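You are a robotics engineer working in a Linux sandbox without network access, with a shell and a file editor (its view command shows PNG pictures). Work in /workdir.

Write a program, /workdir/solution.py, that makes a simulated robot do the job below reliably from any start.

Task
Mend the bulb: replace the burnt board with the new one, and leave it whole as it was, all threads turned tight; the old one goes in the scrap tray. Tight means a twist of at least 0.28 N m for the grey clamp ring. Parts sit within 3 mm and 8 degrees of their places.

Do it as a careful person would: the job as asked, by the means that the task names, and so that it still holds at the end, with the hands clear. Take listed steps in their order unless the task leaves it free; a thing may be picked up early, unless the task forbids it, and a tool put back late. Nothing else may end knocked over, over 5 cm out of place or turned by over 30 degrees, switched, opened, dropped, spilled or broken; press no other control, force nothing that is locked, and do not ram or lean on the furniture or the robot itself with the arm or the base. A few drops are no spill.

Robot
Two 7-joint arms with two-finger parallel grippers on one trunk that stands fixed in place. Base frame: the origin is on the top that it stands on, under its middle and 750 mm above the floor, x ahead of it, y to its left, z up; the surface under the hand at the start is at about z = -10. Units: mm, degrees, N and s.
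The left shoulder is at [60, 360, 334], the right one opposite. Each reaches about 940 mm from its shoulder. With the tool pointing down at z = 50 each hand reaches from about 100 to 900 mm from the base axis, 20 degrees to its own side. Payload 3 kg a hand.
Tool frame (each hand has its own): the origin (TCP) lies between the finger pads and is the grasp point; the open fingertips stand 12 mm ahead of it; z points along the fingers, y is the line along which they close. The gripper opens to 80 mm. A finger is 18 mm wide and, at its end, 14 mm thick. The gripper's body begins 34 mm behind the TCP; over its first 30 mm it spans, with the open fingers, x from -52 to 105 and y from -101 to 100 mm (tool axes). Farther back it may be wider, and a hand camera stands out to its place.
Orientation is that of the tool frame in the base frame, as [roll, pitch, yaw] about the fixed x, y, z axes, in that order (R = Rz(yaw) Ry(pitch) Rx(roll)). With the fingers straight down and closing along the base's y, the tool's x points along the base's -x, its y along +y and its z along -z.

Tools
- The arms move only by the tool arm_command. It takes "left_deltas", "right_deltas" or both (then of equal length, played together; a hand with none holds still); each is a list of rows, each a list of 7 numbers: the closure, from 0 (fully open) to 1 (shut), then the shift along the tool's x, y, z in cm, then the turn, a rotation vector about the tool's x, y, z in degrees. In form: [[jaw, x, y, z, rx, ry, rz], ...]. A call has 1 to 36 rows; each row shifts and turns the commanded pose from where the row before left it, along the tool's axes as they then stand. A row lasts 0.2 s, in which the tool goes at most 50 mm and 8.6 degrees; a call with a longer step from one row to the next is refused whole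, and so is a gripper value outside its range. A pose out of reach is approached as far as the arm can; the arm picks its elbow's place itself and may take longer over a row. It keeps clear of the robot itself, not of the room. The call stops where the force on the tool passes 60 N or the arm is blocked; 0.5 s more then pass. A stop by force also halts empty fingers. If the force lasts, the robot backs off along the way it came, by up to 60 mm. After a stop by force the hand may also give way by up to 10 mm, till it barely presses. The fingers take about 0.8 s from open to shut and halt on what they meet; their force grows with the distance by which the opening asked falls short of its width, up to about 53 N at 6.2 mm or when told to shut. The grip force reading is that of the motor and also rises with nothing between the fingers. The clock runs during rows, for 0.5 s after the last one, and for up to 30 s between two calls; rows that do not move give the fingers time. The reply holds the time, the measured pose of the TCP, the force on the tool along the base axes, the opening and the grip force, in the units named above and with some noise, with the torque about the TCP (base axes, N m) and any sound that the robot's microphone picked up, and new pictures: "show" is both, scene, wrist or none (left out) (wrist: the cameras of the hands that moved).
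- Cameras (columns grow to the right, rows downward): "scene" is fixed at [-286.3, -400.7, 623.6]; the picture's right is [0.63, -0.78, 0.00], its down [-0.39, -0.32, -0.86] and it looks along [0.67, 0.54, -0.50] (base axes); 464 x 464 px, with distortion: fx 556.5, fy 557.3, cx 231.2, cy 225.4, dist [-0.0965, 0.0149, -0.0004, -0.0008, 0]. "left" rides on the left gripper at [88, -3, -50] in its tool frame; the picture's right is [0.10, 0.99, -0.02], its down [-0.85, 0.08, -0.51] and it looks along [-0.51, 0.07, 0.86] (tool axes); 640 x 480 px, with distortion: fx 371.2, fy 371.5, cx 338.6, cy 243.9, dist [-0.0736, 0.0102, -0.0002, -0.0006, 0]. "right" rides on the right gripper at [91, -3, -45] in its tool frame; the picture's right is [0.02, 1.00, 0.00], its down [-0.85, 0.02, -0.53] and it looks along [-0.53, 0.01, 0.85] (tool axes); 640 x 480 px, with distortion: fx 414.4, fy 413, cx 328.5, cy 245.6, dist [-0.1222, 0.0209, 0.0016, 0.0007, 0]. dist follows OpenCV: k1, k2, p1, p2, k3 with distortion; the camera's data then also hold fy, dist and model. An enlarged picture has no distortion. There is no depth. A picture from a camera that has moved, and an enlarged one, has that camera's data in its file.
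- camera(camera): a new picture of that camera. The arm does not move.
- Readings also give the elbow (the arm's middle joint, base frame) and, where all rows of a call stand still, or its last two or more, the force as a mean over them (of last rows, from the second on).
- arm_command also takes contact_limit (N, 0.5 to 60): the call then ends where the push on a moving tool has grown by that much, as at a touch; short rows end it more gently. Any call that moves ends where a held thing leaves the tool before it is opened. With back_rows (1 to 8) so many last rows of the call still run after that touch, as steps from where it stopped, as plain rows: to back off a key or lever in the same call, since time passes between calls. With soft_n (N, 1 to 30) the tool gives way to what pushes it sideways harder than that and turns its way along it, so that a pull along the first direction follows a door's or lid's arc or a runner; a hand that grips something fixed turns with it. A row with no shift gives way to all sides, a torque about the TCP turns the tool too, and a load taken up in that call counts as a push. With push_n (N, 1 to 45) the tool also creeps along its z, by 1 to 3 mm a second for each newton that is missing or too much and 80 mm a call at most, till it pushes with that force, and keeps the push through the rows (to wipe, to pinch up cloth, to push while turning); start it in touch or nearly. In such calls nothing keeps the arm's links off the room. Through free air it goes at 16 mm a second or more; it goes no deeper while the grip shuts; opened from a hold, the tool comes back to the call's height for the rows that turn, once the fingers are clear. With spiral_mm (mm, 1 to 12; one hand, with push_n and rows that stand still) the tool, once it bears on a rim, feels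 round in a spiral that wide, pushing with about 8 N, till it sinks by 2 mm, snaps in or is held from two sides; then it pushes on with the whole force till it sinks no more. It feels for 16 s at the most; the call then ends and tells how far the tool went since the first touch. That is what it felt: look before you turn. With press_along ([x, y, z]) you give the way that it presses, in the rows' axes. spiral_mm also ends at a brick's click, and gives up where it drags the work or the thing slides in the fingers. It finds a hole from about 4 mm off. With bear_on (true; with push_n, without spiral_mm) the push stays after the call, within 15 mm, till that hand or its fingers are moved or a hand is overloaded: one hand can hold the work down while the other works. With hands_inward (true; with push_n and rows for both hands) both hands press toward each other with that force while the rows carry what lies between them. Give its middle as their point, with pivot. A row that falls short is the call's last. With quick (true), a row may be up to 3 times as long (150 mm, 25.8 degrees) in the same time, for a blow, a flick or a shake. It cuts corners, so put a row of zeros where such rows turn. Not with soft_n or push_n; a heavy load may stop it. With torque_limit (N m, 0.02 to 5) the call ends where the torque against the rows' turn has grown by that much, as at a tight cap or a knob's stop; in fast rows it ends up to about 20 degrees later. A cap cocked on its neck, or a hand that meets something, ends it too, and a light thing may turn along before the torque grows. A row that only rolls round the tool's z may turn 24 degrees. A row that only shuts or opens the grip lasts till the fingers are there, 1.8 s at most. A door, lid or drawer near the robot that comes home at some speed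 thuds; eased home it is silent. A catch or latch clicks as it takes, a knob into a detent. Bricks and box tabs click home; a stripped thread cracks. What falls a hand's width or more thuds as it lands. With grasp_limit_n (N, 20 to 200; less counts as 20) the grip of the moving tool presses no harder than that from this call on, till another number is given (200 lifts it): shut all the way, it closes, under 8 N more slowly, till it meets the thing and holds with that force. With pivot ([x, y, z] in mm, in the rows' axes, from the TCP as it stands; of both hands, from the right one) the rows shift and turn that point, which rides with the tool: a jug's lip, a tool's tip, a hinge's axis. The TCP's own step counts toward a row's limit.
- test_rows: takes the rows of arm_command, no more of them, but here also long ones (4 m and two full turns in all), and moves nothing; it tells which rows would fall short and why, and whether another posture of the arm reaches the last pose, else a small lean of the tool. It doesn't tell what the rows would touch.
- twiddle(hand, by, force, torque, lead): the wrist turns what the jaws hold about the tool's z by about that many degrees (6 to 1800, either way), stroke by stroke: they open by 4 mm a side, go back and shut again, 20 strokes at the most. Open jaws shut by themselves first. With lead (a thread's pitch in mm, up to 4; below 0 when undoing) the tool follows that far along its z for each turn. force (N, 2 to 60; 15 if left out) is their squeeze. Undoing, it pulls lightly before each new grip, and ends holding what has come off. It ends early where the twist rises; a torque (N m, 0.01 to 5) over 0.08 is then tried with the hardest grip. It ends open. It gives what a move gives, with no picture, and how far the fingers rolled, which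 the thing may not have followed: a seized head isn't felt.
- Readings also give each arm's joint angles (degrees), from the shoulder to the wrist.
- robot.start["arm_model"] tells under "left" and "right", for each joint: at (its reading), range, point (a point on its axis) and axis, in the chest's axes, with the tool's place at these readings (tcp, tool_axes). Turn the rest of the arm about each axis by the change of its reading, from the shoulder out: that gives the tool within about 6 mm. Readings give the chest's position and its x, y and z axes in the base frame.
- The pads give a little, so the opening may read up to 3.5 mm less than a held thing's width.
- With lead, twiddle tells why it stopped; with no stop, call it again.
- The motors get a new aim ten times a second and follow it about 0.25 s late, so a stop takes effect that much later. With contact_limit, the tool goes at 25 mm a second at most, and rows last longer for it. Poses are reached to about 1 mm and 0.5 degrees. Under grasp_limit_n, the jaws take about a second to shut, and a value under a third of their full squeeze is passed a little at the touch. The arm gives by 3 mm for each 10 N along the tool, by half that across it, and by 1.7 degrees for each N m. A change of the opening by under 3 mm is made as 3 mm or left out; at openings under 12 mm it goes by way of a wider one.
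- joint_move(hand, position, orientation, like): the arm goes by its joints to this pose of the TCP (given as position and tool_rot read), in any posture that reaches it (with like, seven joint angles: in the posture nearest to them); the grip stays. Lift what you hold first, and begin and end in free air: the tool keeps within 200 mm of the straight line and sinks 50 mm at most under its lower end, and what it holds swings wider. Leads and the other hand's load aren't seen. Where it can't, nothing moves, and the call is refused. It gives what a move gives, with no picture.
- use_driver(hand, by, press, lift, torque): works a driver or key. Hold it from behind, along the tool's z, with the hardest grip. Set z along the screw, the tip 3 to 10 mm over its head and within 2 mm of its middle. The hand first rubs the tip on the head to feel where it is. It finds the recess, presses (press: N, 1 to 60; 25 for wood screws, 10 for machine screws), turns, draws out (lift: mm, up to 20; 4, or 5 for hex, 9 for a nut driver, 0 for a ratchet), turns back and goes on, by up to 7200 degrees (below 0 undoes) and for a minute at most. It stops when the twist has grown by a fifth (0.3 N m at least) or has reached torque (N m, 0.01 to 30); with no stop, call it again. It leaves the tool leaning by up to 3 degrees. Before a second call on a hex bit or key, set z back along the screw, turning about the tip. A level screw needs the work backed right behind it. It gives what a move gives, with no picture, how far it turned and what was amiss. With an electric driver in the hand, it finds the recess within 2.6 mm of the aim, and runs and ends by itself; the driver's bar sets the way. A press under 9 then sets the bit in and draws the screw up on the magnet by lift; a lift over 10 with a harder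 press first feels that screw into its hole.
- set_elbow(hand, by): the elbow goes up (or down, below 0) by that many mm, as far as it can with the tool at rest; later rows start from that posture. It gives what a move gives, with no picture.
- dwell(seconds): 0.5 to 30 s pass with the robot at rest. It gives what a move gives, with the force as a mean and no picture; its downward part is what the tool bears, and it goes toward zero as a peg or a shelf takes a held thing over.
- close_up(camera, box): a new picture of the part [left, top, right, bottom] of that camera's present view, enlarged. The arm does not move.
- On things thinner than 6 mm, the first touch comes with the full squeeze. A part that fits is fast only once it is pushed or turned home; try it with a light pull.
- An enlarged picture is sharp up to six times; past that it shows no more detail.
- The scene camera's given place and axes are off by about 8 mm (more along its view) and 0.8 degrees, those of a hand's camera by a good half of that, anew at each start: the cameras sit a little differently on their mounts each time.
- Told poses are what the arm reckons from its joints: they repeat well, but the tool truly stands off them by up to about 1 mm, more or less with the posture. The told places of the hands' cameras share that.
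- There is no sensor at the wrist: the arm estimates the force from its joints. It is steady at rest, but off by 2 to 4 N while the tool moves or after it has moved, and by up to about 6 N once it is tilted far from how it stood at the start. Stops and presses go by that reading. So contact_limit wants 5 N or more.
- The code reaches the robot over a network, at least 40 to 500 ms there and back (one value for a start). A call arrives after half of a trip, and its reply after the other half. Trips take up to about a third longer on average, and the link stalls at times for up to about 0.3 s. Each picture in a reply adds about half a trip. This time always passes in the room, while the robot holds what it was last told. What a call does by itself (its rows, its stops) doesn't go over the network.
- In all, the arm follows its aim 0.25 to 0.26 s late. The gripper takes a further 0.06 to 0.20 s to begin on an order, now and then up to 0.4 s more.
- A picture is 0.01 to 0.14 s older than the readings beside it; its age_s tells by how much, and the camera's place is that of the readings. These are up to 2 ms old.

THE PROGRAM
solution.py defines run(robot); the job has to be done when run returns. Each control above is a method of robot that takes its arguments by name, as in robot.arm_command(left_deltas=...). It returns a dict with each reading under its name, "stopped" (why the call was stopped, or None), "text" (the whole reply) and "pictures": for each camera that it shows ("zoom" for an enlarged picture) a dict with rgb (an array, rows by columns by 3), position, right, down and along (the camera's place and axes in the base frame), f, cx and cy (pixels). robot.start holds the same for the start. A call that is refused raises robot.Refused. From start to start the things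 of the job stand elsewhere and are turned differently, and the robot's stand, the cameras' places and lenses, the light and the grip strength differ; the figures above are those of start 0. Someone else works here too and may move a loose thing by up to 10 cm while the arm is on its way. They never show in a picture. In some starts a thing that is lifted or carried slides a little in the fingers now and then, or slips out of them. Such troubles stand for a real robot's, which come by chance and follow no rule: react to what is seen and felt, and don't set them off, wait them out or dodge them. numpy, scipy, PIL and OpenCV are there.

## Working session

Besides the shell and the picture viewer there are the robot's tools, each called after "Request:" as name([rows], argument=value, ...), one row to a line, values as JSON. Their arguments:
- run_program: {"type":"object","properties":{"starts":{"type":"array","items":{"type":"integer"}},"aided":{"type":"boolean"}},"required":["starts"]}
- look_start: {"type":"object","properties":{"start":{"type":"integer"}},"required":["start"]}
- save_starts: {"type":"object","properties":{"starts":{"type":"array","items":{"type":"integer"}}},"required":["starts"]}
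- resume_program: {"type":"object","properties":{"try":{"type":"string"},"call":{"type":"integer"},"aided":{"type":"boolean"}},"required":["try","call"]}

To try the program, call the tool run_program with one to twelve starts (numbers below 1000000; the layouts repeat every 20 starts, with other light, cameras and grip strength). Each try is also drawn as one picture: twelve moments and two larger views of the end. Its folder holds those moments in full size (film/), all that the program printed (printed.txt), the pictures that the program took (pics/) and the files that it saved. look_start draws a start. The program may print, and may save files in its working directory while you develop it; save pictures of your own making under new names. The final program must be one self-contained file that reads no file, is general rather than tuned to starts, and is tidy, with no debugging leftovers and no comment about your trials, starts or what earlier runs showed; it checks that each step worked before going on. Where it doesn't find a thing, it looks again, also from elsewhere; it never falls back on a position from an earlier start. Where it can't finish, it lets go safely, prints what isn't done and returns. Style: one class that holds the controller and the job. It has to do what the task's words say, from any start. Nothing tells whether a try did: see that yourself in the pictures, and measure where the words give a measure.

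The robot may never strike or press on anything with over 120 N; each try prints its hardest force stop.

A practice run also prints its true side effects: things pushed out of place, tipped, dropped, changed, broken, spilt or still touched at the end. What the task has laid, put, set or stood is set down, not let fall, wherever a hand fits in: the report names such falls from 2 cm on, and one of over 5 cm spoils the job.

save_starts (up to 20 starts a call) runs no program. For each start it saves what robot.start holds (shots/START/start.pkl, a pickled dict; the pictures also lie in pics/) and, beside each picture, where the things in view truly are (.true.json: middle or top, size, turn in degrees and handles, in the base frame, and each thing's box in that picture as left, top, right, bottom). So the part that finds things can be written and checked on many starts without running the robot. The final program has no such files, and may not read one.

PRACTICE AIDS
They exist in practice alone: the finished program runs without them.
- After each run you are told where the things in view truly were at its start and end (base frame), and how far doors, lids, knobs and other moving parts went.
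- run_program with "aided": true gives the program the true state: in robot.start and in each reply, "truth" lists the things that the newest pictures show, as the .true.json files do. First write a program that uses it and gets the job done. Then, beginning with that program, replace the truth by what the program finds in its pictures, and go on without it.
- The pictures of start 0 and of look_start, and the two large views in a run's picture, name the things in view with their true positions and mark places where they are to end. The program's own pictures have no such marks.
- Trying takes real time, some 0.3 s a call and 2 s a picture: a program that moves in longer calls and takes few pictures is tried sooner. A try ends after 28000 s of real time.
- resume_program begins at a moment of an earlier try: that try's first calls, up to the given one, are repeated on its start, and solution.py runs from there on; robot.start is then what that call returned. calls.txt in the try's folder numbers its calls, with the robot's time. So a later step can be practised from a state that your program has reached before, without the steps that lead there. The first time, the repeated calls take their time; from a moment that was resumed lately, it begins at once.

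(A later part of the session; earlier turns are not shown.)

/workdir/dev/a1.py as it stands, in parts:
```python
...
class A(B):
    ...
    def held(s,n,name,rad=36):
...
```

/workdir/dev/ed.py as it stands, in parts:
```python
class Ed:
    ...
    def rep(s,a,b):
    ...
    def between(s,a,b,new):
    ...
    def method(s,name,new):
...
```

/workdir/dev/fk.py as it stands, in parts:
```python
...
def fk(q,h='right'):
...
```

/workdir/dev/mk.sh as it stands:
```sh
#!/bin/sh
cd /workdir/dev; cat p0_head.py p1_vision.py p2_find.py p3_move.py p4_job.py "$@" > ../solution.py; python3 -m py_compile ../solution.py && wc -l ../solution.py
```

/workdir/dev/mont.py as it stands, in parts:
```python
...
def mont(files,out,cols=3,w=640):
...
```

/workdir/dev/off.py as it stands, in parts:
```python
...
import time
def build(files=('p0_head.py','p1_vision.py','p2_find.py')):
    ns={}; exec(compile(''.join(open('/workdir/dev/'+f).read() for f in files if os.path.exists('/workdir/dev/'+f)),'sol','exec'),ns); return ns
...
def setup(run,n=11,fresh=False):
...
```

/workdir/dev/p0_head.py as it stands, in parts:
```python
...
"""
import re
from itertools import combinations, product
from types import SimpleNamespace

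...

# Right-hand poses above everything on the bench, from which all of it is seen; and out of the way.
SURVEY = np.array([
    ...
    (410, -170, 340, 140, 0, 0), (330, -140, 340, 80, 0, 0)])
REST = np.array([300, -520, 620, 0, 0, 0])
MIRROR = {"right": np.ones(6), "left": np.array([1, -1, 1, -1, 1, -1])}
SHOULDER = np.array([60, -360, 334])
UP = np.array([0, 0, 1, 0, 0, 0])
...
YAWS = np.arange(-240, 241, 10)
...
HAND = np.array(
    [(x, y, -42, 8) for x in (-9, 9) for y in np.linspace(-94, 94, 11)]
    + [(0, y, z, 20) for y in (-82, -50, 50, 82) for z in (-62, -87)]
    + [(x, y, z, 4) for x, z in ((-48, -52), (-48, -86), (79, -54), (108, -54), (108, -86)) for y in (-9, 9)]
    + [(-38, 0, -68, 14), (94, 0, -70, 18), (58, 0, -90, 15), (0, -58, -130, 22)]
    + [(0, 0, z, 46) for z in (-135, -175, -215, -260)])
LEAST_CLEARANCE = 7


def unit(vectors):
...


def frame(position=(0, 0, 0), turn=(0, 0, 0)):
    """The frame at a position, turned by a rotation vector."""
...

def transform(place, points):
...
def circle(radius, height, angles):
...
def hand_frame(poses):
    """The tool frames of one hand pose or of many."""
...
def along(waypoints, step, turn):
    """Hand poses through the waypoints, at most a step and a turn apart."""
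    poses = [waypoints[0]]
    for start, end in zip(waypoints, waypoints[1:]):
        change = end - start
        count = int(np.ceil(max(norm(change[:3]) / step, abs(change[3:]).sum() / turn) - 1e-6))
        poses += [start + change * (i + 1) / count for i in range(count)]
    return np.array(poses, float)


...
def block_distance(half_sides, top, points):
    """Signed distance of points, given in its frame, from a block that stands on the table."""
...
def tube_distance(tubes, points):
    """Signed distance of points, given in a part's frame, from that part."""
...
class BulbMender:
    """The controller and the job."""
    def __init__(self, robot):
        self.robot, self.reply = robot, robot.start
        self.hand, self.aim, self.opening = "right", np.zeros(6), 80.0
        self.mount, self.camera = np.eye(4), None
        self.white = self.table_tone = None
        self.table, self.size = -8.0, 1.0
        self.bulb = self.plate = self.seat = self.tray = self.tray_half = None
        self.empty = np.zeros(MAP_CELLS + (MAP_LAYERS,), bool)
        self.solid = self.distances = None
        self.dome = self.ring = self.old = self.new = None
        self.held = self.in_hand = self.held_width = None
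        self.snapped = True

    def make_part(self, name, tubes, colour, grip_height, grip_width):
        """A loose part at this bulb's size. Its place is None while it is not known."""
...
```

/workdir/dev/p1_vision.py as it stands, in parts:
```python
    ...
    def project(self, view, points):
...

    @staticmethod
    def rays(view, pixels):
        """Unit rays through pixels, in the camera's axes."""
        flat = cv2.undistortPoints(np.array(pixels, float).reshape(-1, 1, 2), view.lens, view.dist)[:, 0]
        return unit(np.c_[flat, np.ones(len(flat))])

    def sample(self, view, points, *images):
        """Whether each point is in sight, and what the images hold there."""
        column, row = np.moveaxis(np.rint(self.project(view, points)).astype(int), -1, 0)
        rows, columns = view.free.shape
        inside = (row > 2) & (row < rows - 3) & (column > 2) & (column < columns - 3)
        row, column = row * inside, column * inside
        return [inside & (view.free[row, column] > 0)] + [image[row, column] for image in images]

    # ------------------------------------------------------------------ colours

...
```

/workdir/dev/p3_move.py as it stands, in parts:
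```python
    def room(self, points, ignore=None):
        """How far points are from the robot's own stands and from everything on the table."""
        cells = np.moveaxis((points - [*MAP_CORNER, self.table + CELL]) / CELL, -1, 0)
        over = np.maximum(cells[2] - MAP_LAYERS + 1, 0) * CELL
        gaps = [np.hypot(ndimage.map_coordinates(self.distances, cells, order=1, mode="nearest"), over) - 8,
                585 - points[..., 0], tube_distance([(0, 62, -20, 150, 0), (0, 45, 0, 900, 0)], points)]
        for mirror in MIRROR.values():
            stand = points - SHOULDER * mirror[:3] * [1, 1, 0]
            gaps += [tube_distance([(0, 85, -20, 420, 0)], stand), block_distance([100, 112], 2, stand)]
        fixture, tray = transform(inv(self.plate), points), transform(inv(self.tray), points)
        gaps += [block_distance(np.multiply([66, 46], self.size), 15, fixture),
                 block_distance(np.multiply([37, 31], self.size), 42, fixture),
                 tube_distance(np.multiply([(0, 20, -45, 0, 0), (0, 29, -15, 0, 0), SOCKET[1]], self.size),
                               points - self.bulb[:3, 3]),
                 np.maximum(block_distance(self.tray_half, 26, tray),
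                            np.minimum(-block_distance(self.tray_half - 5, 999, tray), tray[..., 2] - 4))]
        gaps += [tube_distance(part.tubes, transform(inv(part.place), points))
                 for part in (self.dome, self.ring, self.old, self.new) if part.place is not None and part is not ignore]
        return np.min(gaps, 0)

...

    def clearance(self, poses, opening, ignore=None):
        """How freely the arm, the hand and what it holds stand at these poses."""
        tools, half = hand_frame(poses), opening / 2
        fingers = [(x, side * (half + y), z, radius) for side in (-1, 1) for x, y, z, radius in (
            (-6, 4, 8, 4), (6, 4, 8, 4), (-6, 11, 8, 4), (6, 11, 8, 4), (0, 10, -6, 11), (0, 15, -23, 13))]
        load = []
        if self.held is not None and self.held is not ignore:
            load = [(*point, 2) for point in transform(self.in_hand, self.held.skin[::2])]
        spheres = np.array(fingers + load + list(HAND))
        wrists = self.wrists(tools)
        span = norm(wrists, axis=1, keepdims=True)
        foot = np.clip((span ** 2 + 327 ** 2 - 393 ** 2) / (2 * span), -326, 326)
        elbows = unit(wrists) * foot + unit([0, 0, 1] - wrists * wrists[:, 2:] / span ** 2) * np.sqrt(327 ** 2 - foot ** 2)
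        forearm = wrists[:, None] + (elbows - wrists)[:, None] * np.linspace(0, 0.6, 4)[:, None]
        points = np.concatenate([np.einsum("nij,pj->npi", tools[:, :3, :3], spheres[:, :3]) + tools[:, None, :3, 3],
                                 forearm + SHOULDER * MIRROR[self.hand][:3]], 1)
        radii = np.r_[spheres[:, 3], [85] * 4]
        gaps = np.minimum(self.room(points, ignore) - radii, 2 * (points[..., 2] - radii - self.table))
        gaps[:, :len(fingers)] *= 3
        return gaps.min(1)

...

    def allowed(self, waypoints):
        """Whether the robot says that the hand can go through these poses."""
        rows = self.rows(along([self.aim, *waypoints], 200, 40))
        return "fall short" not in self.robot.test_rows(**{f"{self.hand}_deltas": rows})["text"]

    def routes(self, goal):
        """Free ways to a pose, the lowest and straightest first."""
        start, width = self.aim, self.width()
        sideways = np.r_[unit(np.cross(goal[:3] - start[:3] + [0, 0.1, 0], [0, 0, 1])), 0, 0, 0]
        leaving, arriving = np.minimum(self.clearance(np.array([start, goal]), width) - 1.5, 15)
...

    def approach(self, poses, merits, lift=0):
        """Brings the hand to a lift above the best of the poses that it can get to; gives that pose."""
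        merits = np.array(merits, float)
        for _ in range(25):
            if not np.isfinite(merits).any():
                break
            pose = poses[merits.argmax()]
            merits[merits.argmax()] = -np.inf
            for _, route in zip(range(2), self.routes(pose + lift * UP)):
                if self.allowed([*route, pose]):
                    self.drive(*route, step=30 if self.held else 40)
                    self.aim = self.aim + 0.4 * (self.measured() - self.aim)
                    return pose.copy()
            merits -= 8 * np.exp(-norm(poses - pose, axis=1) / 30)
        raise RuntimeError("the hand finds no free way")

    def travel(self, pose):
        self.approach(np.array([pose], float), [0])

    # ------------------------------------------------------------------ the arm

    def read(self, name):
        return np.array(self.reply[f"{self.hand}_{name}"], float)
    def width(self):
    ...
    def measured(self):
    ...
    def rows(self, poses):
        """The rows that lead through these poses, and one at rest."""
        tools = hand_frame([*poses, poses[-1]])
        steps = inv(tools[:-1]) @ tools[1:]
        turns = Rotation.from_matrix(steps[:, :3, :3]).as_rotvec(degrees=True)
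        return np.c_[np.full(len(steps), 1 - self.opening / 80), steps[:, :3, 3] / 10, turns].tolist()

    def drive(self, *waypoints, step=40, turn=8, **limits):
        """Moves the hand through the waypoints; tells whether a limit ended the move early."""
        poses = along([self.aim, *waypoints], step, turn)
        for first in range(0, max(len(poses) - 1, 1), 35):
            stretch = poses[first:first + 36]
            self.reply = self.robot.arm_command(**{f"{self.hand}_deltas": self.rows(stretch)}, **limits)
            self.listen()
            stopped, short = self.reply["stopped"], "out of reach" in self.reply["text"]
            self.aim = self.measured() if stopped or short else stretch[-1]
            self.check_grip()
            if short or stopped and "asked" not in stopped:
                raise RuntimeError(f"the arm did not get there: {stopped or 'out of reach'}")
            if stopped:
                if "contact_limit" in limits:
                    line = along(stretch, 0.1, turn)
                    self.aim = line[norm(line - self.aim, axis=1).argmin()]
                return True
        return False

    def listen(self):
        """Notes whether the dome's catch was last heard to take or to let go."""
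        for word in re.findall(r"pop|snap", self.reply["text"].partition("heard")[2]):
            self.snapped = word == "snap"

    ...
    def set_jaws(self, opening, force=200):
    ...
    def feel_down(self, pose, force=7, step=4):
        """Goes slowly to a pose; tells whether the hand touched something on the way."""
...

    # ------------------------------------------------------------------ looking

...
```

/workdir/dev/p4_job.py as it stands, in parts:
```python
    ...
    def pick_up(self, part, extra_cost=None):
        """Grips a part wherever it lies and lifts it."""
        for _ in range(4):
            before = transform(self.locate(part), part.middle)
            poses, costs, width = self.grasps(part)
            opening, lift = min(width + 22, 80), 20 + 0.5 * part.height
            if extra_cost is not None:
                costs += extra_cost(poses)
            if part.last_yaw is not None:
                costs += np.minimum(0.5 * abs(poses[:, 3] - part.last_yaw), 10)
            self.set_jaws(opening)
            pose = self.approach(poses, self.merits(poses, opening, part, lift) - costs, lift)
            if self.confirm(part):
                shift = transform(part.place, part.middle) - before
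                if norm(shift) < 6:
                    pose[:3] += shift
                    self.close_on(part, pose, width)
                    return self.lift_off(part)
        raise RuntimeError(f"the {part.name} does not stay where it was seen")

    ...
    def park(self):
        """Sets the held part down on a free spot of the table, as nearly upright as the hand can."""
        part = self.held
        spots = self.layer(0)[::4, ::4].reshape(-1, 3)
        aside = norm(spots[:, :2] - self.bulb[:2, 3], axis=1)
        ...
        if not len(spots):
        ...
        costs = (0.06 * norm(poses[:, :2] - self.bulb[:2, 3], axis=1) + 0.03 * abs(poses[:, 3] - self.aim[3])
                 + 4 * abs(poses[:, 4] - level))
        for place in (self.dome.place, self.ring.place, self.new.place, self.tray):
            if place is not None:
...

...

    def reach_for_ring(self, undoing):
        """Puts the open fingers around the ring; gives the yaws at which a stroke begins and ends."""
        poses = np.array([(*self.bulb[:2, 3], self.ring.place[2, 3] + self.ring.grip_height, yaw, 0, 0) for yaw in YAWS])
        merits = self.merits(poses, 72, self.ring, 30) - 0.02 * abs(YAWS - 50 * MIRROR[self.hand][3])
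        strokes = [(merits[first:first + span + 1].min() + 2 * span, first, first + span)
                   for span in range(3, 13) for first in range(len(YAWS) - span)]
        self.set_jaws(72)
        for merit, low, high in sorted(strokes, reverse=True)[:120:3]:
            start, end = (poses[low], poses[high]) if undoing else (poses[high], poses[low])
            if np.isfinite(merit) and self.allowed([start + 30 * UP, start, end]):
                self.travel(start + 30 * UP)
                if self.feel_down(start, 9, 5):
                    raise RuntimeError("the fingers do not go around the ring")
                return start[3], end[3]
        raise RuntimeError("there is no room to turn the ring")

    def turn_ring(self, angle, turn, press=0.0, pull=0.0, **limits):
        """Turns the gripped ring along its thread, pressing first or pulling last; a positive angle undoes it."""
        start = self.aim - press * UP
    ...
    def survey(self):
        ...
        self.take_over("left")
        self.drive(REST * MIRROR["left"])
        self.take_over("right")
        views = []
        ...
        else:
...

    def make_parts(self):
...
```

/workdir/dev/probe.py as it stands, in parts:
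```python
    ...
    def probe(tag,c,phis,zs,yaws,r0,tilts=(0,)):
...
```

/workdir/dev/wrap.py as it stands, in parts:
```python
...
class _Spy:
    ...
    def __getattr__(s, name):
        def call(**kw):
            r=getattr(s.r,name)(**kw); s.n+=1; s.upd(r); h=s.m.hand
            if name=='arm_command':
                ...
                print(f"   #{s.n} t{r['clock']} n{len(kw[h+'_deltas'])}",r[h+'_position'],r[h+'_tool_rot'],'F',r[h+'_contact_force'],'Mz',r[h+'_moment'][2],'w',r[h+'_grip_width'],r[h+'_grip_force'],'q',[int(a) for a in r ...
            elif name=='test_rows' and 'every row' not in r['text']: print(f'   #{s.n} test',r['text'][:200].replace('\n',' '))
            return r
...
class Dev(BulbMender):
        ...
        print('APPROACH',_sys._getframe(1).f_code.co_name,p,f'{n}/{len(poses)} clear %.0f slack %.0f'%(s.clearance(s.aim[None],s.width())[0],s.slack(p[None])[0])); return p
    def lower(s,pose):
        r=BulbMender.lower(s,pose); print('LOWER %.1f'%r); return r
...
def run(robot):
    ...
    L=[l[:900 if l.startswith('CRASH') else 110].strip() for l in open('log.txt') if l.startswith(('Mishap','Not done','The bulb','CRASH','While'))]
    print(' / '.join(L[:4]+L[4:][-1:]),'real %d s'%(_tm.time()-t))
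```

```bash
cd /workdir/dev && cat > e3.py <<'EOF'
from ed import *
with Ed('p0_head.py') as e:
    e.rep("LEAST_CLEARANCE = 7\n","""# The forearm as spheres: share of the way from the wrist to the elbow, shift to its left, radius.
FOREARM = np.array([(0, 0, 58), (0, 75, 58), (0.2, 70, 62), (0.4, 50, 70), (0.6, 0, 85)])
LEAST_CLEARANCE = 7
""")
with Ed('p3_move.py') as e:
    e.between("        for mirror in MIRROR.values():","        fixture, tray =",'''        for hand, mirror in MIRROR.items():
            stand = points - SHOULDER * mirror[:3] * [1, 1, 0]
            gaps += [tube_distance([(0, 88, -20, 150, 0), (0, 72, 0, 410, 0)], stand), block_distance([100, 112], 2, stand)]
            if hand != self.hand:
                housings = circle(np.array([-80, 50, 85]), [334, 270, 334], mirror[3] * self.reply[f"{hand}_joint angles"][0] - 90)
                gaps += [norm(stand - housing, axis=-1) - 72 for housing in housings]
''')
    e.method('clearance','''
    def forearms(self, tools):
        """The middles of the forearm's spheres, with the elbow up."""
        wrists, shoulder = self.wrists(tools), SHOULDER * MIRROR[self.hand][:3]
        span = norm(wrists, axis=1, keepdims=True)
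        foot = np.clip((span ** 2 + 327 ** 2 - 393 ** 2) / (2 * span), -326, 326)
        upward = unit([0, 0, 1] - wrists * wrists[:, 2:] / span ** 2)
        elbows = unit(wrists) * foot + upward * np.sqrt(327 ** 2 - foot ** 2)
        lefts = unit(np.cross(wrists, tools[:, :3, 2]))
        return shoulder + wrists[:, None] + FOREARM[:, :2] @ np.stack([elbows - wrists, lefts], 1)

    def clearance(self, poses, opening, ignore=None):
        """How freely the arm, the hand and what it holds stand at these poses."""
        tools, half = hand_frame(poses), opening / 2
        fingers = [(x, side * (half + y), z, radius) for side in (-1, 1) for x, y, z, radius in (
            (-6, 4, 8, 4), (6, 4, 8, 4), (-6, 11, 8, 4), (6, 11, 8, 4), (0, 10, -6, 11), (0, 15, -23, 13))]
        load = []
        if self.held is not None and self.held is not ignore:
            load = [(*point, 2) for point in transform(self.in_hand, self.held.skin[::2])]
        spheres = np.array(fingers + load + list(HAND))
        points = np.einsum("nij,pj->npi", tools[:, :3, :3], spheres[:, :3]) + tools[:, None, :3, 3]
        points, radii = np.concatenate([points, self.forearms(tools)], 1), np.r_[spheres[:, 3], FOREARM[:, 2]]
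        gaps = np.minimum(self.room(points, ignore) - radii, 2 * (points[..., 2] - radii - self.table))
        gaps[:, :len(fingers)] *= 3
        return gaps.min(1)
''')
EOF
python3 e3.py; sed -i "s/def build(files=('p0_head.py','p1_vision.py','p2_find.py'))/def build(files=('p0_head.py','p1_vision.py','p2_find.py','p3_move.py','p4_job.py'))/" off.py; cat > t9.py <<'EOF'
from off import *
import collections
m=BulbMender(SimpleNamespace(start={})); m.distances=np.full(m.empty.shape,500.); m.plate=m.tray=m.bulb=frame([0,-2000,0]); m.tray_half=np.array([50,50.]); m.make_parts(); m.table=-100
o=pickle.load(open('/workdir/runs/021_start1/probe.pk','rb')); d=collections.defaultdict(list)
for t,phi,z,yaw,tilt,r,w in o:
    m.reply={'left_joint angles':[dict(A=-30,M=-30,B=-45.5,C=-40.5)[t]]}
    c=np.array([60,360,0])*(t!='M'); g=m.clearance(np.r_[c+circle(r,z,phi),yaw,0,0][None],80)[0] if np.isfinite(r) else np.nan
    d[t,phi,z].append('%3.0f'%g)
for (t,phi,z) in d:
    if t=='A': print('%3d %3d'%(phi,z),*[' '.join(d.get((k,phi,z),[]))+' |' for k in 'AB'])
    if t=='M': print('M',phi,z,*d[t,phi,z])
EOF
python3 t9.py
```

```text
-70  20 -58 -57 -57 -59 -56 -56 -58 -57 -57 | -58 -57 -57 -59 -56 -56 -58 -57 -57 |
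-70 100 -61 -58 -57 -61 -61 -61 -61 -58 -57 | -63 -58 -57 -62 -62 -62 -63 -58 -57 |
-70 170 -56 -57 -59 -56 -56 -56 -55 -59 -59 | -59 -58 -56 -59 -59 -59 -56 -59 -59 |
-70 260 -63 -56 -52 -63 -63 -63 -63 -54 -53 | -63 -55 -57 -60 -62 -62 -63 -56 -56 |
-50  20  -6 -13  -7  -8 -24 -23 -23 -12  -7 |  -6 -13  -7  -8 -20 -20 -20 -12  -7 |
-50 100 -18 -20 -15 -16 -20 -20 -20 -20 -15 | -18 -18 -15 -16 -18 -18 -18 -18 -15 |
-50 170 -31 -25 -24 -19 -25 -25 -25 -25 -16 | -23 -23 -17 -20 -23 -23 -23 -20 -14 |
-50 260  -8 -22  -8  -4 -20 -25 -26 -23  -6 |  -0 -18  -2  -3 -24 -22 -22 -14  -3 |
-30  20  15   7   4  14   5 -14 -14 -14   5 |  15  11   6  18   8 -23 -23 -23   8 |
-30 100 -25 -25 -25 -22 -32 -45 -45 -45 -33 | -17 -17 -17 -15 -23 -24 -23 -24 -23 |
-30 170 -17 -33 -34 -33 -27 -33 -33 -33 -33 | -19 -19 -18  -7 -13 -18 -18 -18 -13 |
-30 260 -13 -11  -9 -10  -8  -6  -7  -9   1 | -11  -6 -10  -6  -3  -1  -4  -3  -1 |
-10  20 -23 -18 -42 -27 -23 -35 -52 -52 -46 | -26 -21 -42 -30 -26 -41 -50 -50 -46 |
-10 100 -28 -49 -47 -47 -47 -47 -49 -47 -47 | -29 -47 -47 -47 -47 -47 -47 -47 -47 |
-10 170 -31 -40 -40 -40 -40 -40 -40 -40 -40 | -32 -32 -32 -32 -32 -32 -32 -32 -32 |
-10 260  -3 -13 -12  -3  -7 -10   4  -1  -3 |  -4 -13 -10  -6  -8  -6   7   9  10 |
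M 0 20 -31 -31 -32 -25 -28 -25 -24 -27 -24
M 0 100 nan -44 nan -98 -57 -98 nan nan nan
M 0 200 nan -60 nan nan -75 nan nan nan nan
M 35 20 -60 -59 -70 -81 -79 -70 -83 -61 -66
M 35 100 -80 nan -83 nan -77 -81 -91 nan -46
M 35 200 -79 nan -83 nan -59 -72 nan nan nan
```

```bash
cd /workdir/dev && cat > t10.py <<'EOF'
from off import *
ims=[]
m,vs=setup('020_start4')
for v in (vs[7],vs[8],vs[9],vs[10],vs[3],vs[6]):
    im=cv2.convertScaleAbs(v.rgb[:,:,::-1],alpha=1.5)
    for c,r,z,col in [((-45,0),65,0,(0,255,255)),((-45,0),65,100,(0,255,0)),((-45,0),30,200,(255,255,0)),((60,360),88,0,(0,255,255)),((60,360),88,140,(0,255,0))]:
        u=m.project(v,circle(r,z,np.arange(0,360,10))+[*c,0]); cv2.polylines(im,[u.astype(np.int32)],True,col,1)
    u=m.project(v,np.array([[160,248,0],[160,472,0],[-40,472,0],[-40,248,0.]])); cv2.polylines(im,[u.astype(np.int32)],True,(0,0,255),1)
    ims.append(im)
mont(ims,'/workdir/pics/m.png',3,500)
EOF
python3 t10.py
```

```text
Traceback (most recent call last):
  File "/workdir/dev/t10.py", line 3, in <module>
    m,vs=setup('020_start4')
         ~~~~~^^^^^^^^^^^^^^
  File "/workdir/dev/off.py", line 14, in setup
    else: m.calibrate(vs); pickle.dump((m.mount,m.table),open(f,'wb'))
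                                                ^^^^^^^
AttributeError: 'BulbMender' object has no attribute 'table'
```

View /workdir/pics/m.png

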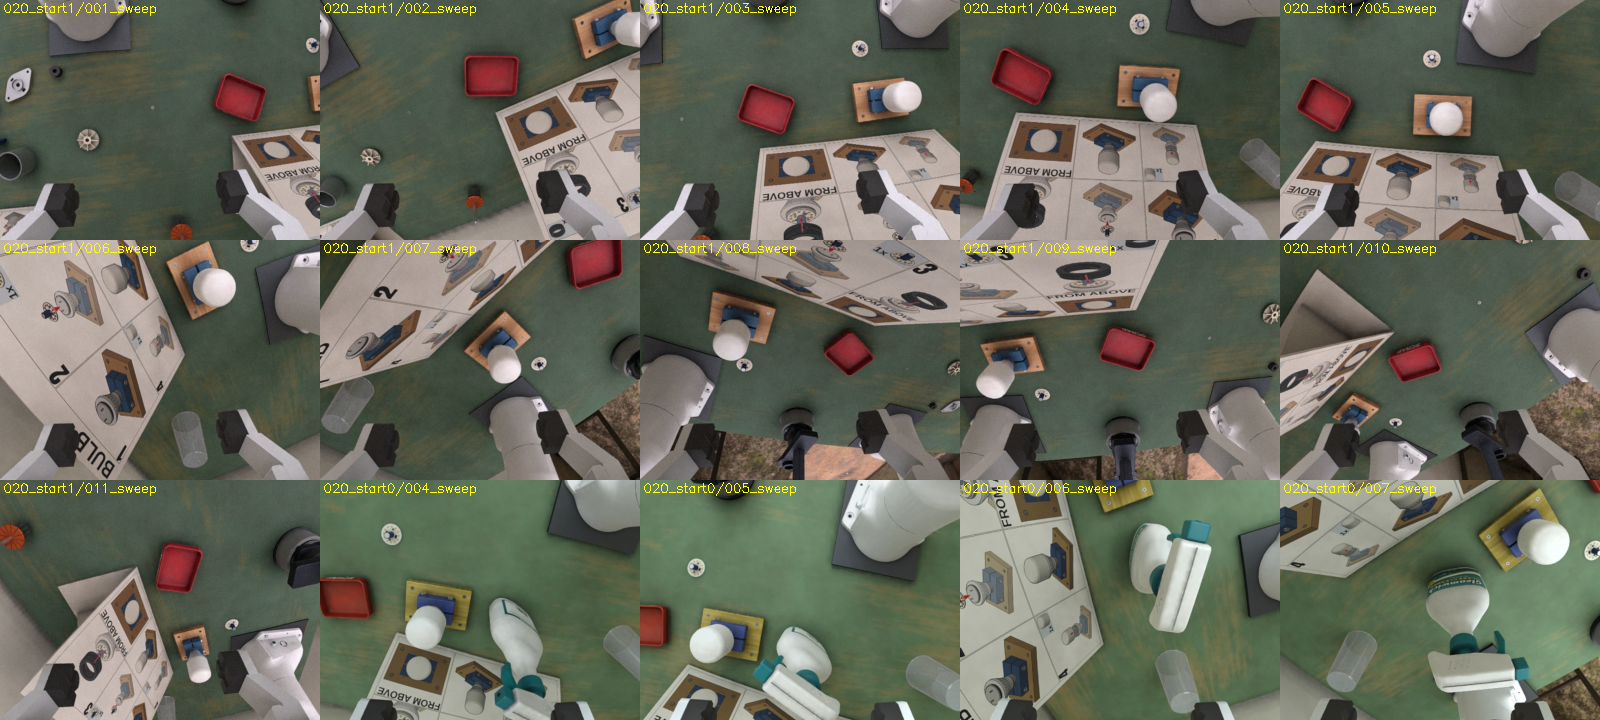

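```bash
cd /workdir/dev && rm -f ../runs/020_start4/cal.pk; sed -i "s/    else: m.calibrate(vs); pickle/    else: m.table=-8.; m.calibrate(vs); m.find_bulb(vs); pickle/" off.py && sed -i 's/(vs\[7\],vs\[8\],vs\[9\],vs\[10\],vs\[3\],vs\[6\])/(vs[7],vs[9],vs[10])/' t10.py && python3 t10.py
```

```text
(no output)
```

View /workdir/pics/m.png

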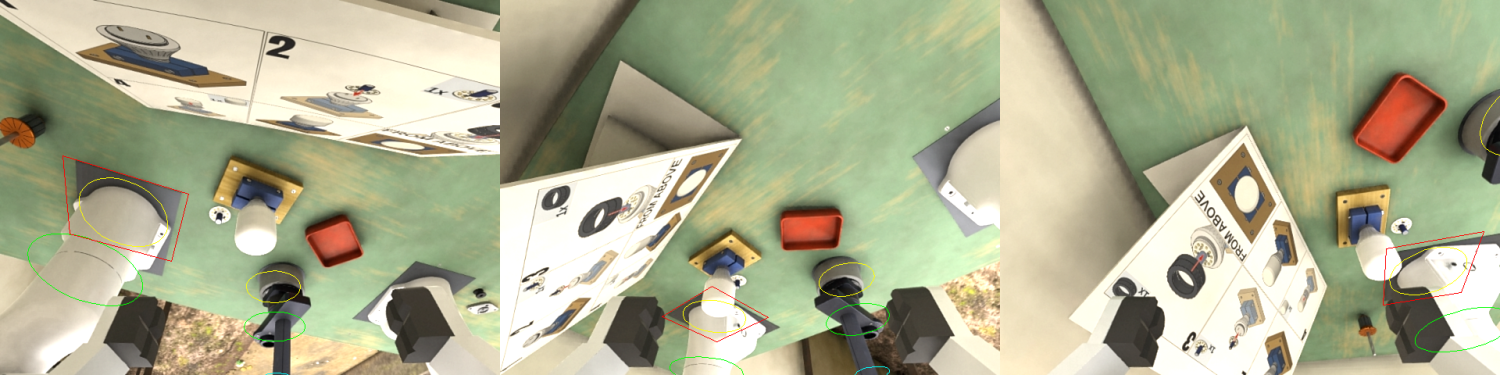

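```bash
cd /workdir/dev && python3 - <<'EOF'
from fk import *
def full(q,h):
    M=AM[h]; T=frame([0,0,334.1])
    for a,a0,p,ax in zip(q,M['at'],M['point'],M['axis']): T=T@frame(p,np.array(ax)*(a-a0))@frame(-np.array(p))
    return transform(T,M['tcp']),T[:3,:3]@np.array(M['tool_axes']).T
print(AM['left']['range'])
for pos in ((300,520,620),(300,600,620),(260,660,620)):
  for q1 in (25,):
    def r(x):
        p,R=full([q1,*x],'left'); return np.r_[p-pos,100*(R-hand_frame(np.zeros(6))[:3,:3]).ravel()]
    s=least_squares(r,[-30,-60,110,-20,100,-30]); print(pos,q1,s.x.round(),round(s.cost,3),fk([q1,*s.x],'left')[3])
EOF
```

```text
[[-164.0, 164.0], [-99.0, 99.0], [-164.0, 164.0], [6.0, 174.0], [-164.0, 164.0], [-33.0, 179.0], [-209.0, 119.0]]
(300, 520, 620) 25 [-50. -26. 110. -22. 115.  -2.] 0.0 [-101.24  475.01  593.87]
(300, 600, 620) 25 [-47. -34. 104. -27. 115. -12.] 0.0 [-89.1  480.53 598.58]
(260, 660, 620) 25 [-50. -38. 101. -33. 118. -19.] 0.0 [-100.35  491.39  586.55]
```

```bash
cd /workdir/dev && cat > e4.py <<'EOF'
from ed import *
with Ed('p0_head.py') as e:
    e.rep('''"""Hand poses through the waypoints, at most a step and a turn apart."""''','''"""Hand poses through the waypoints, at most a step and a turn apart, with a pause at each."""''')
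    e.rep("""        poses += [start + change * (i + 1) / count for i in range(count)]
""","""        poses += [start + change * (i + 1) / count for i in range(count)] + [end] * (count > 0)
""")
    e.rep("return np.array(poses, float)\n","return np.array(poses * (2 if len(poses) == 1 else 1), float)\n")
    e.rep(", from which all of it is seen; and out of the way.",", from which all of it is seen.")
    e.rep("REST = np.array([300, -520, 620, 0, 0, 0])\n","""# The pose of an idle hand, and the joint angles that turn its shoulder's housings away from the work.
REST = np.array([300, -520, 620, 0, 0, 0])
REST_JOINTS = [25, -50, -26, 110, -22, 115, -2]
""")
    e.rep("        self.snapped = True\n","        self.snapped = True\n        self.retries, self.chance = 0, np.random.default_rng(0)\n")
    e.rep("(0.2, 70, 62), (0.4, 50, 70), (0.6, 0, 85)","(0.2, 60, 60), (0.4, 30, 70), (0.6, 0, 75)")
with Ed('p3_move.py') as e:
    e.rep("tube_distance([(0, 62, -20, 150, 0), (0, 45, 0, 900, 0)], points)]","""tube_distance([(0, 60, -20, 60, 0)], points),
                tube_distance([(0, 78, 0, 150, 0), (0, 36, 0, 900, 0)], points + [45, 0, 0])]""")
    e.method('forearms','''
    @staticmethod
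    def elbows(wrists):
        """Where the elbow stands from the shoulder when it is as high as it can be."""
        span = norm(wrists, axis=1, keepdims=True)
        foot = np.clip((span ** 2 + 327 ** 2 - 393 ** 2) / (2 * span), -326, 326)
        upward = unit([0, 0, 1] - wrists * wrists[:, 2:] / span ** 2)
        return unit(wrists) * foot + upward * np.sqrt(327 ** 2 - foot ** 2)

    def forearms(self, tools):
        """The middles of the forearm's spheres."""
        wrists = self.wrists(tools)
        axes = np.stack([self.elbows(wrists) - wrists, unit(np.cross(wrists, tools[:, :3, 2]))], 1)
        return SHOULDER * MIRROR[self.hand][:3] + wrists[:, None] + FOREARM[:, :2] @ axes
''')
    e.method('routes','''
    def free_run(self, waypoints, ends, margin):
        """The pose up to which a way is free. Next to the ends of a move, less than the margin will do."""
        poses = np.r_[ends, along(waypoints, 8, 4)]
        gaps, slack = self.clearance(poses, self.width()), self.slack(poses)
        apart = norm((poses[:, None] - ends) * (1 - UP), axis=-1)
        needs = np.minimum((np.minimum(gaps[:2] - 1.5, 5) + 0.3 * apart).min(1), margin)
        free = (gaps > needs) & (slack > min(*slack[:2], 0) - 3)
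        return poses[2 + np.cumprod(free[3:]).sum()]

    def search_route(self, ends, margin):
        """A free way between two poses, grown at random from both until they meet; None if they don't."""
        weights, span = np.array([1, 1, 1, 2, 4, 4]), np.array([110, 110, 300, 90, 15, 0])
        trees = [[[end]] for end in ends]
        for number in range(400):
            target = self.chance.uniform(ends.min(0), ends.max(0)) + span * self.chance.uniform(UP - 1, 1) ** 3
            for tree in trees[::(-1) ** number]:
                way = tree[norm(([way[-1] for way in tree] - target) * weights, axis=1).argmin()]
                target = self.free_run([way[-1], target], ends, margin)
                tree.append(way + [target])
            if np.allclose(trees[0][-1][-1], trees[1][-1][-1]):
                route, rest = [ends[0]], trees[0][-1][1:] + trees[1][-1][::-1]
                while rest:
                    direct = [np.allclose(self.free_run([route[-1], pose], ends, margin), pose) for pose in rest]
                    farthest = max(np.flatnonzero(direct), default=0)
                    route, rest = route + [rest[farthest]], rest[farthest + 1:]
                return route
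        return None

    def routes(self, goal):
        """Free ways to a pose, each with the step to take it in: first up, across and down, then any."""
        ends = np.array([self.aim, goal])
        for rise in range(0, 330, 20):
            route = [self.aim, *ends + np.outer(ends[:, 2].max() + rise - ends[:, 2], UP), goal]
            if np.allclose(self.free_run(route, ends, 15), goal):
                yield route, 35
                break
        for margin in (15, LEAST_CLEARANCE - 1):
            route = self.search_route(ends, margin)
            if route is not None:
                yield route, 20
''')
    e.method('approach','''
    def approach(self, poses, merits, lift=0):
        """Brings the hand to a lift above the best of the poses that it can get to; gives that pose.

        After a mishap chance has a say, so that the same choice is not made over and over.
        """
        merits = merits + self.chance.normal(0, max(self.retries - 1, 0), len(poses))
        self.raise_elbow()
        for _ in range(12):
            if not np.isfinite(merits).any():
                break
            pose = poses[merits.argmax()]
            merits[merits.argmax()] = -np.inf
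            for route, step in self.routes(pose + lift * UP):
                if self.allowed([*route, pose]):
                    self.drive(*route, step=step)
                    self.raise_elbow()
                    self.aim = self.aim + 0.4 * (self.measured() - self.aim)
                    return pose.copy()
            merits -= 12 * np.exp(-norm(poses - pose, axis=1) / 40)
        raise RuntimeError("the hand finds no free way")
''')
    e.method('allowed','''
    def allowed(self, waypoints):
        """Whether the robot says that the hand can go through these poses."""
        rows = self.rows(along([self.aim, *waypoints], 200, 40))
        try:
            return "fall short" not in self.robot.test_rows(**{f"{self.hand}_deltas": rows})["text"]
        except self.robot.Refused:
            return False
''')
    e.rep('''        """The rows that lead through these poses, and one at rest."""
        tools = hand_frame([*poses, poses[-1]])''','''        """The rows that lead through these poses."""
        tools = hand_frame(poses)''')
    e.rep("range(0, max(len(poses) - 1, 1), 35)","range(0, len(poses) - 1, 35)")
    e.rep('''    def listen(self):''','''    def raise_elbow(self):
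        """Puts the elbow back on top, where the plans take it to be, if it has wandered to one side."""
        top = SHOULDER * MIRROR[self.hand][:3] + self.elbows(self.wrists(hand_frame([self.aim])))[0]
        astray = top - self.read("elbow")
        if norm(astray) > 75:
            self.reply = self.robot.set_elbow(hand=self.hand, by=float(max(astray[2], 10)))

    def listen(self):''')
    e.rep('''    # ------------------------------------------------------------------ looking''','''    def rest(self):
        """Takes the arm out of the other's way."""
        self.drive(REST * MIRROR[self.hand])
        with suppress(self.robot.Refused):
            self.reply = self.robot.joint_move(hand=self.hand, position=self.aim[:3].tolist(),
                                               orientation=[180, 0, 180], like=REST_JOINTS)

    # ------------------------------------------------------------------ looking''')
    e.rep("""            self.reply = self.robot.set_elbow(hand""","""            with suppress(self.robot.Refused):
                self.reply = self.robot.set_elbow(hand""")
with Ed('p0_head.py') as e:
    e.rep("import re\n","import re\nfrom contextlib import suppress\n")
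with Ed('p4_job.py') as e:
    e.rep("""        self.drive(REST * MIRROR["left"])\n""","""        self.rest()\n""")
    e.method('reach_for_ring','''
    def reach_for_ring(self, undoing):
        """Puts the open fingers around the ring; gives the yaws at which a stroke begins and ends."""
        yaws = YAWS if undoing else YAWS[::-1]
        poses = np.array([(*self.bulb[:2, 3], self.ring.place[2, 3] + self.ring.grip_height, yaw, 0, 0) for yaw in yaws])
        merits = np.r_[self.merits(poses, 72, self.ring, 35), [-np.inf] * 12]
        spans = np.arange(3, 13)
        strokes = np.array([[merits[first:first + span + 1].min() + 2 * span for span in spans] for first in range(len(yaws))])
        self.set_jaws(72)
        start = self.approach(poses, strokes.max(1), 35)
        if self.feel_down(start, 9, 5):
            raise RuntimeError("the fingers do not go around the ring")
        first = abs(yaws - start[3]).argmin()
        for span in spans[strokes[first].argmax()::-1]:
            if self.allowed([poses[first + span]]):
                return yaws[first], yaws[first + span]
        raise RuntimeError("there is no room to turn the ring")
''')
    e.rep("""                 + 4 * abs(poses[:, 4] - level))
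""","""                 + 4 * abs(poses[:, 4] - level) - 0.15 * np.minimum(self.room(poses[:, :3] * [1, 1, 0] + [0, 0, 150]), 150))
""")
with Ed('wrap.py') as e:
    e.rep("""            elif name=='test_rows'""","""            elif name in('set_elbow','joint_move'): print(f'   #{s.n}',name,kw.get('by'),s.m.reply[kw['hand']+'_elbow'],'->',r[kw['hand']+'_elbow'],r[kw['hand']+'_position'],r[kw['hand']+'_grip_width'],r[kw['hand']+'_grip_force'],'q',[int(a) for a in r[kw['hand']+'_joint angles']],r['clock']-s.m.reply['clock'],r['stopped'])
            elif name=='test_rows'""")
    e.rep("            r=getattr(s.r,name)(**kw); s.n+=1;","            try: r=getattr(s.r,name)(**kw)\n            except s.Refused as x: s.n+=1; print('REFUSED',name,x); raise\n            s.n+=1;")
    e.rep("    def lower(s,pose):","""    def search_route(s,ends,margin):
        t=_tm.process_time(); r=BulbMender.search_route(s,ends,margin); print('SEARCH',ends[0],ends[1],margin,r and len(r),'%.1fs'%(_tm.process_time()-t)); return r
    def lower(s,pose):""")
    e.rep("print(' / '.join(L[:4]+L[4:][-1:])","L=[l[:50] if l.startswith('Not') else 'OK' if l.startswith('The bulb') else l.replace('Mishap: ','') for l in L]; L=[l+(' x%d'%L.count(l))*(L.count(l)>1) for l in dict.fromkeys(L)]\n    print(' / '.join(L[:5]+L[5:][-1:])")
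EOF
python3 e4.py && ./mk.sh wrap.py
```

```text
1436 ../solution.py
```

Request:
run_program(starts=[0,1,5,6,7,8,9,10], aided=true)

```text
start 0: the program ran to its end; ended at 477 s after 313 calls; force stops 0; side effects: none; picture: runs/022_start0/film.png
truly, at the start (base frame, mm): new board middle [219.0, -33.0, 1.0], turned -15.0 degrees; white bulb dome middle [348.0, 76.0, 99.0], turned -89.0 degrees; leaflet middle [561.0, 184.0, 123.0], turned -98.0 degrees; spray bottle middle [339.0, 275.0, 125.0], turned 62.0 degrees; frosted plastic cup middle [396.0, -324.0, 53.0], turned 87.0 degrees
truly, at the end (base frame, mm): white bulb dome middle [348.0, 76.0, 99.0], turned -90.0 degrees; burnt board middle [368.0, -129.0, 5.0], turned -83.0 degrees; scrap tray top [368.0, -128.0, -6.0], turned -81.0 degrees; spray bottle middle [339.0, 275.0, 125.0], turned 62.0 degrees; leaflet middle [561.0, 184.0, 123.0], turned -98.0 degrees; scrap tray middle [368.0, -128.0, 3.0], turned -81.0 degrees
OK real 472 s

start 1: the program ran to its end; ended at 662 s after 455 calls; force stops 0; side effects: none; picture: runs/022_start1/film.png
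truly, at the start (base frame, mm): new board middle [156.0, 207.0, 7.0], turned 146.0 degrees; white bulb dome middle [281.0, 245.0, 101.0], turned -86.0 degrees; scrap tray top [285.0, -19.0, 1.0], turned 67.0 degrees; leaflet middle [465.0, 175.0, 131.0], turned -89.0 degrees; frosted plastic cup middle [429.0, 591.0, 59.0], turned -133.0 degrees; copper armature middle [570.0, -179.0, 53.0], turned 89.0 degrees
truly, at the end (base frame, mm): white bulb dome middle [281.0, 245.0, 101.0], turned -88.0 degrees; burnt board middle [284.0, -18.0, 11.0], turned -106.0 degrees; scrap tray top [285.0, -19.0, 1.0], turned 67.0 degrees; leaflet middle [465.0, 175.0, 131.0], turned -89.0 degrees; scrap tray middle [285.0, -19.0, 9.0], turned 67.0 degrees; copper armature middle [570.0, -179.0, 53.0], turned 89.0 degrees
OK real 581 s

start 5: the program ran to its end; ended at 360 s after 257 calls; force stops 0; side effects: none; picture: runs/022_start5/film.png
truly, at the start (base frame, mm): new board middle [271.0, -130.0, 7.0], turned -104.0 degrees; white bulb dome middle [314.0, 74.0, 99.0], turned -86.0 degrees; scrap tray top [387.0, -35.0, 1.0], turned 45.0 degrees; leaflet middle [581.0, 108.0, 125.0], turned -86.0 degrees
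truly, at the end (base frame, mm): white bulb dome middle [314.0, 74.0, 99.0], turned -85.0 degrees; burnt board middle [386.0, -34.0, 11.0], turned -86.0 degrees; scrap tray top [387.0, -35.0, 1.0], turned 45.0 degrees; scrap tray middle [387.0, -35.0, 9.0], turned 45.0 degrees; leaflet middle [581.0, 108.0, 125.0], turned -86.0 degrees
OK real 322 s

start 6: the program ran to its end; ended at 435 s after 282 calls; force stops 0; side effects: none; picture: runs/022_start6/film.png
truly, at the start (base frame, mm): new board middle [263.0, 64.0, 7.0], turned -37.0 degrees; white bulb dome middle [374.0, 157.0, 108.0], turned -96.0 degrees; scrap tray top [313.0, -57.0, 0.0], turned -99.0 degrees; leaflet middle [632.0, 117.0, 139.0], turned -95.0 degrees; spray bottle middle [491.0, 534.0, 130.0], turned 102.0 degrees; frosted plastic cup middle [504.0, -303.0, 58.0], turned 137.0 degrees; scrap tray middle [313.0, -57.0, 8.0], turned -99.0 degrees; copper armature middle [266.0, 287.0, 48.0], turned 71.0 degrees
truly, at the end (base frame, mm): white bulb dome middle [374.0, 157.0, 108.0], turned -97.0 degrees; burnt board middle [314.0, -58.0, 11.0], turned -99.0 degrees; scrap tray top [314.0, -56.0, 0.0], turned -99.0 degrees; scrap tray middle [314.0, -56.0, 8.0], turned -99.0 degrees; leaflet middle [632.0, 117.0, 139.0], turned -95.0 degrees; copper armature middle [266.0, 287.0, 48.0], turned 71.0 degrees
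OK real 395 s

start 7: the program ran to its end; ended at 402 s after 268 calls; force stops 0; side effects: none; picture: runs/022_start7/film.png
truly, at the start (base frame, mm): white bulb dome middle [364.0, 65.0, 104.0], turned -91.0 degrees; scrap tray top [294.0, -99.0, -4.0], turned -43.0 degrees; leaflet middle [627.0, -32.0, 115.0], turned -88.0 degrees; frosted plastic cup middle [420.0, -340.0, 55.0], turned 63.0 degrees
truly, at the end (base frame, mm): white bulb dome middle [364.0, 65.0, 104.0], turned -91.0 degrees; burnt board middle [295.0, -97.0, 8.0], turned -81.0 degrees; scrap tray top [294.0, -99.0, -4.0], turned -43.0 degrees; scrap tray middle [294.0, -99.0, 5.0], turned -43.0 degrees; leaflet middle [627.0, -32.0, 115.0], turned -88.0 degrees
OK real 353 s

start 8: the program ran to its end; ended at 422 s after 294 calls; force stops 0; side effects: none; picture: runs/022_start8/film.png
truly, at the start (base frame, mm): new board middle [275.0, 36.0, 7.0], turned 122.0 degrees; white bulb dome middle [327.0, 232.0, 108.0], turned -87.0 degrees; scrap tray top [407.0, 61.0, 0.0], turned -86.0 degrees; spray bottle middle [505.0, 591.0, 131.0], turned -71.0 degrees; leaflet middle [577.0, 221.0, 135.0], turned -88.0 degrees; scrap tray middle [407.0, 61.0, 8.0], turned -86.0 degrees
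truly, at the end (base frame, mm): white bulb dome middle [327.0, 232.0, 108.0], turned -88.0 degrees; burnt board middle [398.0, 63.0, 11.0], turned -97.0 degrees; scrap tray top [407.0, 61.0, 0.0], turned -86.0 degrees; scrap tray middle [407.0, 61.0, 8.0], turned -86.0 degrees; leaflet middle [577.0, 221.0, 135.0], turned -88.0 degrees
the burnt board is not seen in the scrap tray / OK real 383 s

start 9: the program ran to its end; ended at 406 s after 274 calls; force stops 0; side effects: none; picture: runs/022_start9/film.png
truly, at the start (base frame, mm): new board middle [342.0, -104.0, 3.0], turned 141.0 degrees; white bulb dome middle [323.0, 32.0, 101.0], turned -95.0 degrees; scrap tray top [313.0, -275.0, -4.0], turned -88.0 degrees; leaflet middle [554.0, 118.0, 121.0], turned -83.0 degrees; copper armature middle [313.0, 170.0, 47.0], turned -55.0 degrees; scrap tray middle [313.0, -275.0, 3.0], turned -88.0 degrees
truly, at the end (base frame, mm): white bulb dome middle [323.0, 32.0, 101.0], turned -96.0 degrees; burnt board middle [313.0, -270.0, 7.0], turned -124.0 degrees; scrap tray top [313.0, -275.0, -4.0], turned -88.0 degrees; copper armature middle [313.0, 170.0, 47.0], turned -55.0 degrees; leaflet middle [554.0, 118.0, 121.0], turned -83.0 degrees
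OK real 378 s

start 10: the program ran to its end; ended at 655 s after 419 calls; force stops 2, the hardest at 60 N; side effects: none; picture: runs/022_start10/film.png
truly, at the start (base frame, mm): new board middle [307.0, 162.0, 11.0], turned -83.0 degrees; white bulb dome middle [342.0, 273.0, 112.0], turned -84.0 degrees; scrap tray top [370.0, -30.0, 3.0], turned -70.0 degrees; spray bottle middle [538.0, 61.0, 134.0], turned 14.0 degrees; leaflet middle [518.0, 391.0, 123.0], turned -73.0 degrees; frosted plastic cup middle [513.0, -218.0, 62.0], turned -19.0 degrees; scrap tray middle [370.0, -30.0, 12.0], turned -70.0 degrees
truly, at the end (base frame, mm): white bulb dome middle [342.0, 273.0, 112.0], turned -74.0 degrees; burnt board middle [371.0, -29.0, 15.0], turned -87.0 degrees; scrap tray top [370.0, -30.0, 3.0], turned -70.0 degrees; spray bottle middle [538.0, 61.0, 134.0], turned 14.0 degrees; scrap tray middle [370.0, -30.0, 12.0], turned -70.0 degrees; frosted plastic cup middle [513.0, -218.0, 62.0], turned -19.0 degrees
the arm did not get there: stopped in row 1 (right hand): the force on the tool passed its limit at 60 / While letting go: the arm did not get there: stopped in row 4 (right hand): the force on the tool passed its l / OK real 566 s
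```

```bash
cd /workdir/runs; grep -h -E 'set_elbow|joint_move|REFUSED' 022_start1/log.txt | cut -c1-200 | head -8; grep -E 'SEARCH|REFUSED' 022*/log.txt | cut -c1-150 | head
```

```text
   #3 joint_move None [-62.1, 292.1, 629.2] -> [-103.1, 465.0, 597.1] [299.8, 519.6, 619.9] 80.0 0.2 q [22, -49, -25, 110, -20, 114, -3] 2.2 None
   #38 set_elbow 47.307962026578025 [-127.1, -281.0, 590.0] -> [-68.8, -391.9, 631.9] [330.4, -140.7, 340.1] 80.0 0.0 q [22, -37, 14, 151, 10, 65, -49] 8.0 None
   #44 set_elbow 59.04013244913949 [276.1, -205.0, 523.9] -> [179.0, -176.8, 577.0] [281.3, 263.1, 221.9] 80.0 0.1 q [47, 28, 26, 98, -15, 56, -140] 1.7000000000000028 None
   #222 set_elbow 19.4784918063267 [222.0, -165.9, 539.9] -> [172.3, -148.2, 555.8] [278.2, 267.2, 153.4] 31.0 0.0 q [56, 32, 15, 100, -11, 48, -42] 1.400000000000034 None
022_start1/log.txt:SEARCH [156.3 206.8  59.4  70.    0.    0. ] [279.8 244.3 127.   17.5   0.    0. ] 15 4 0.1s
```

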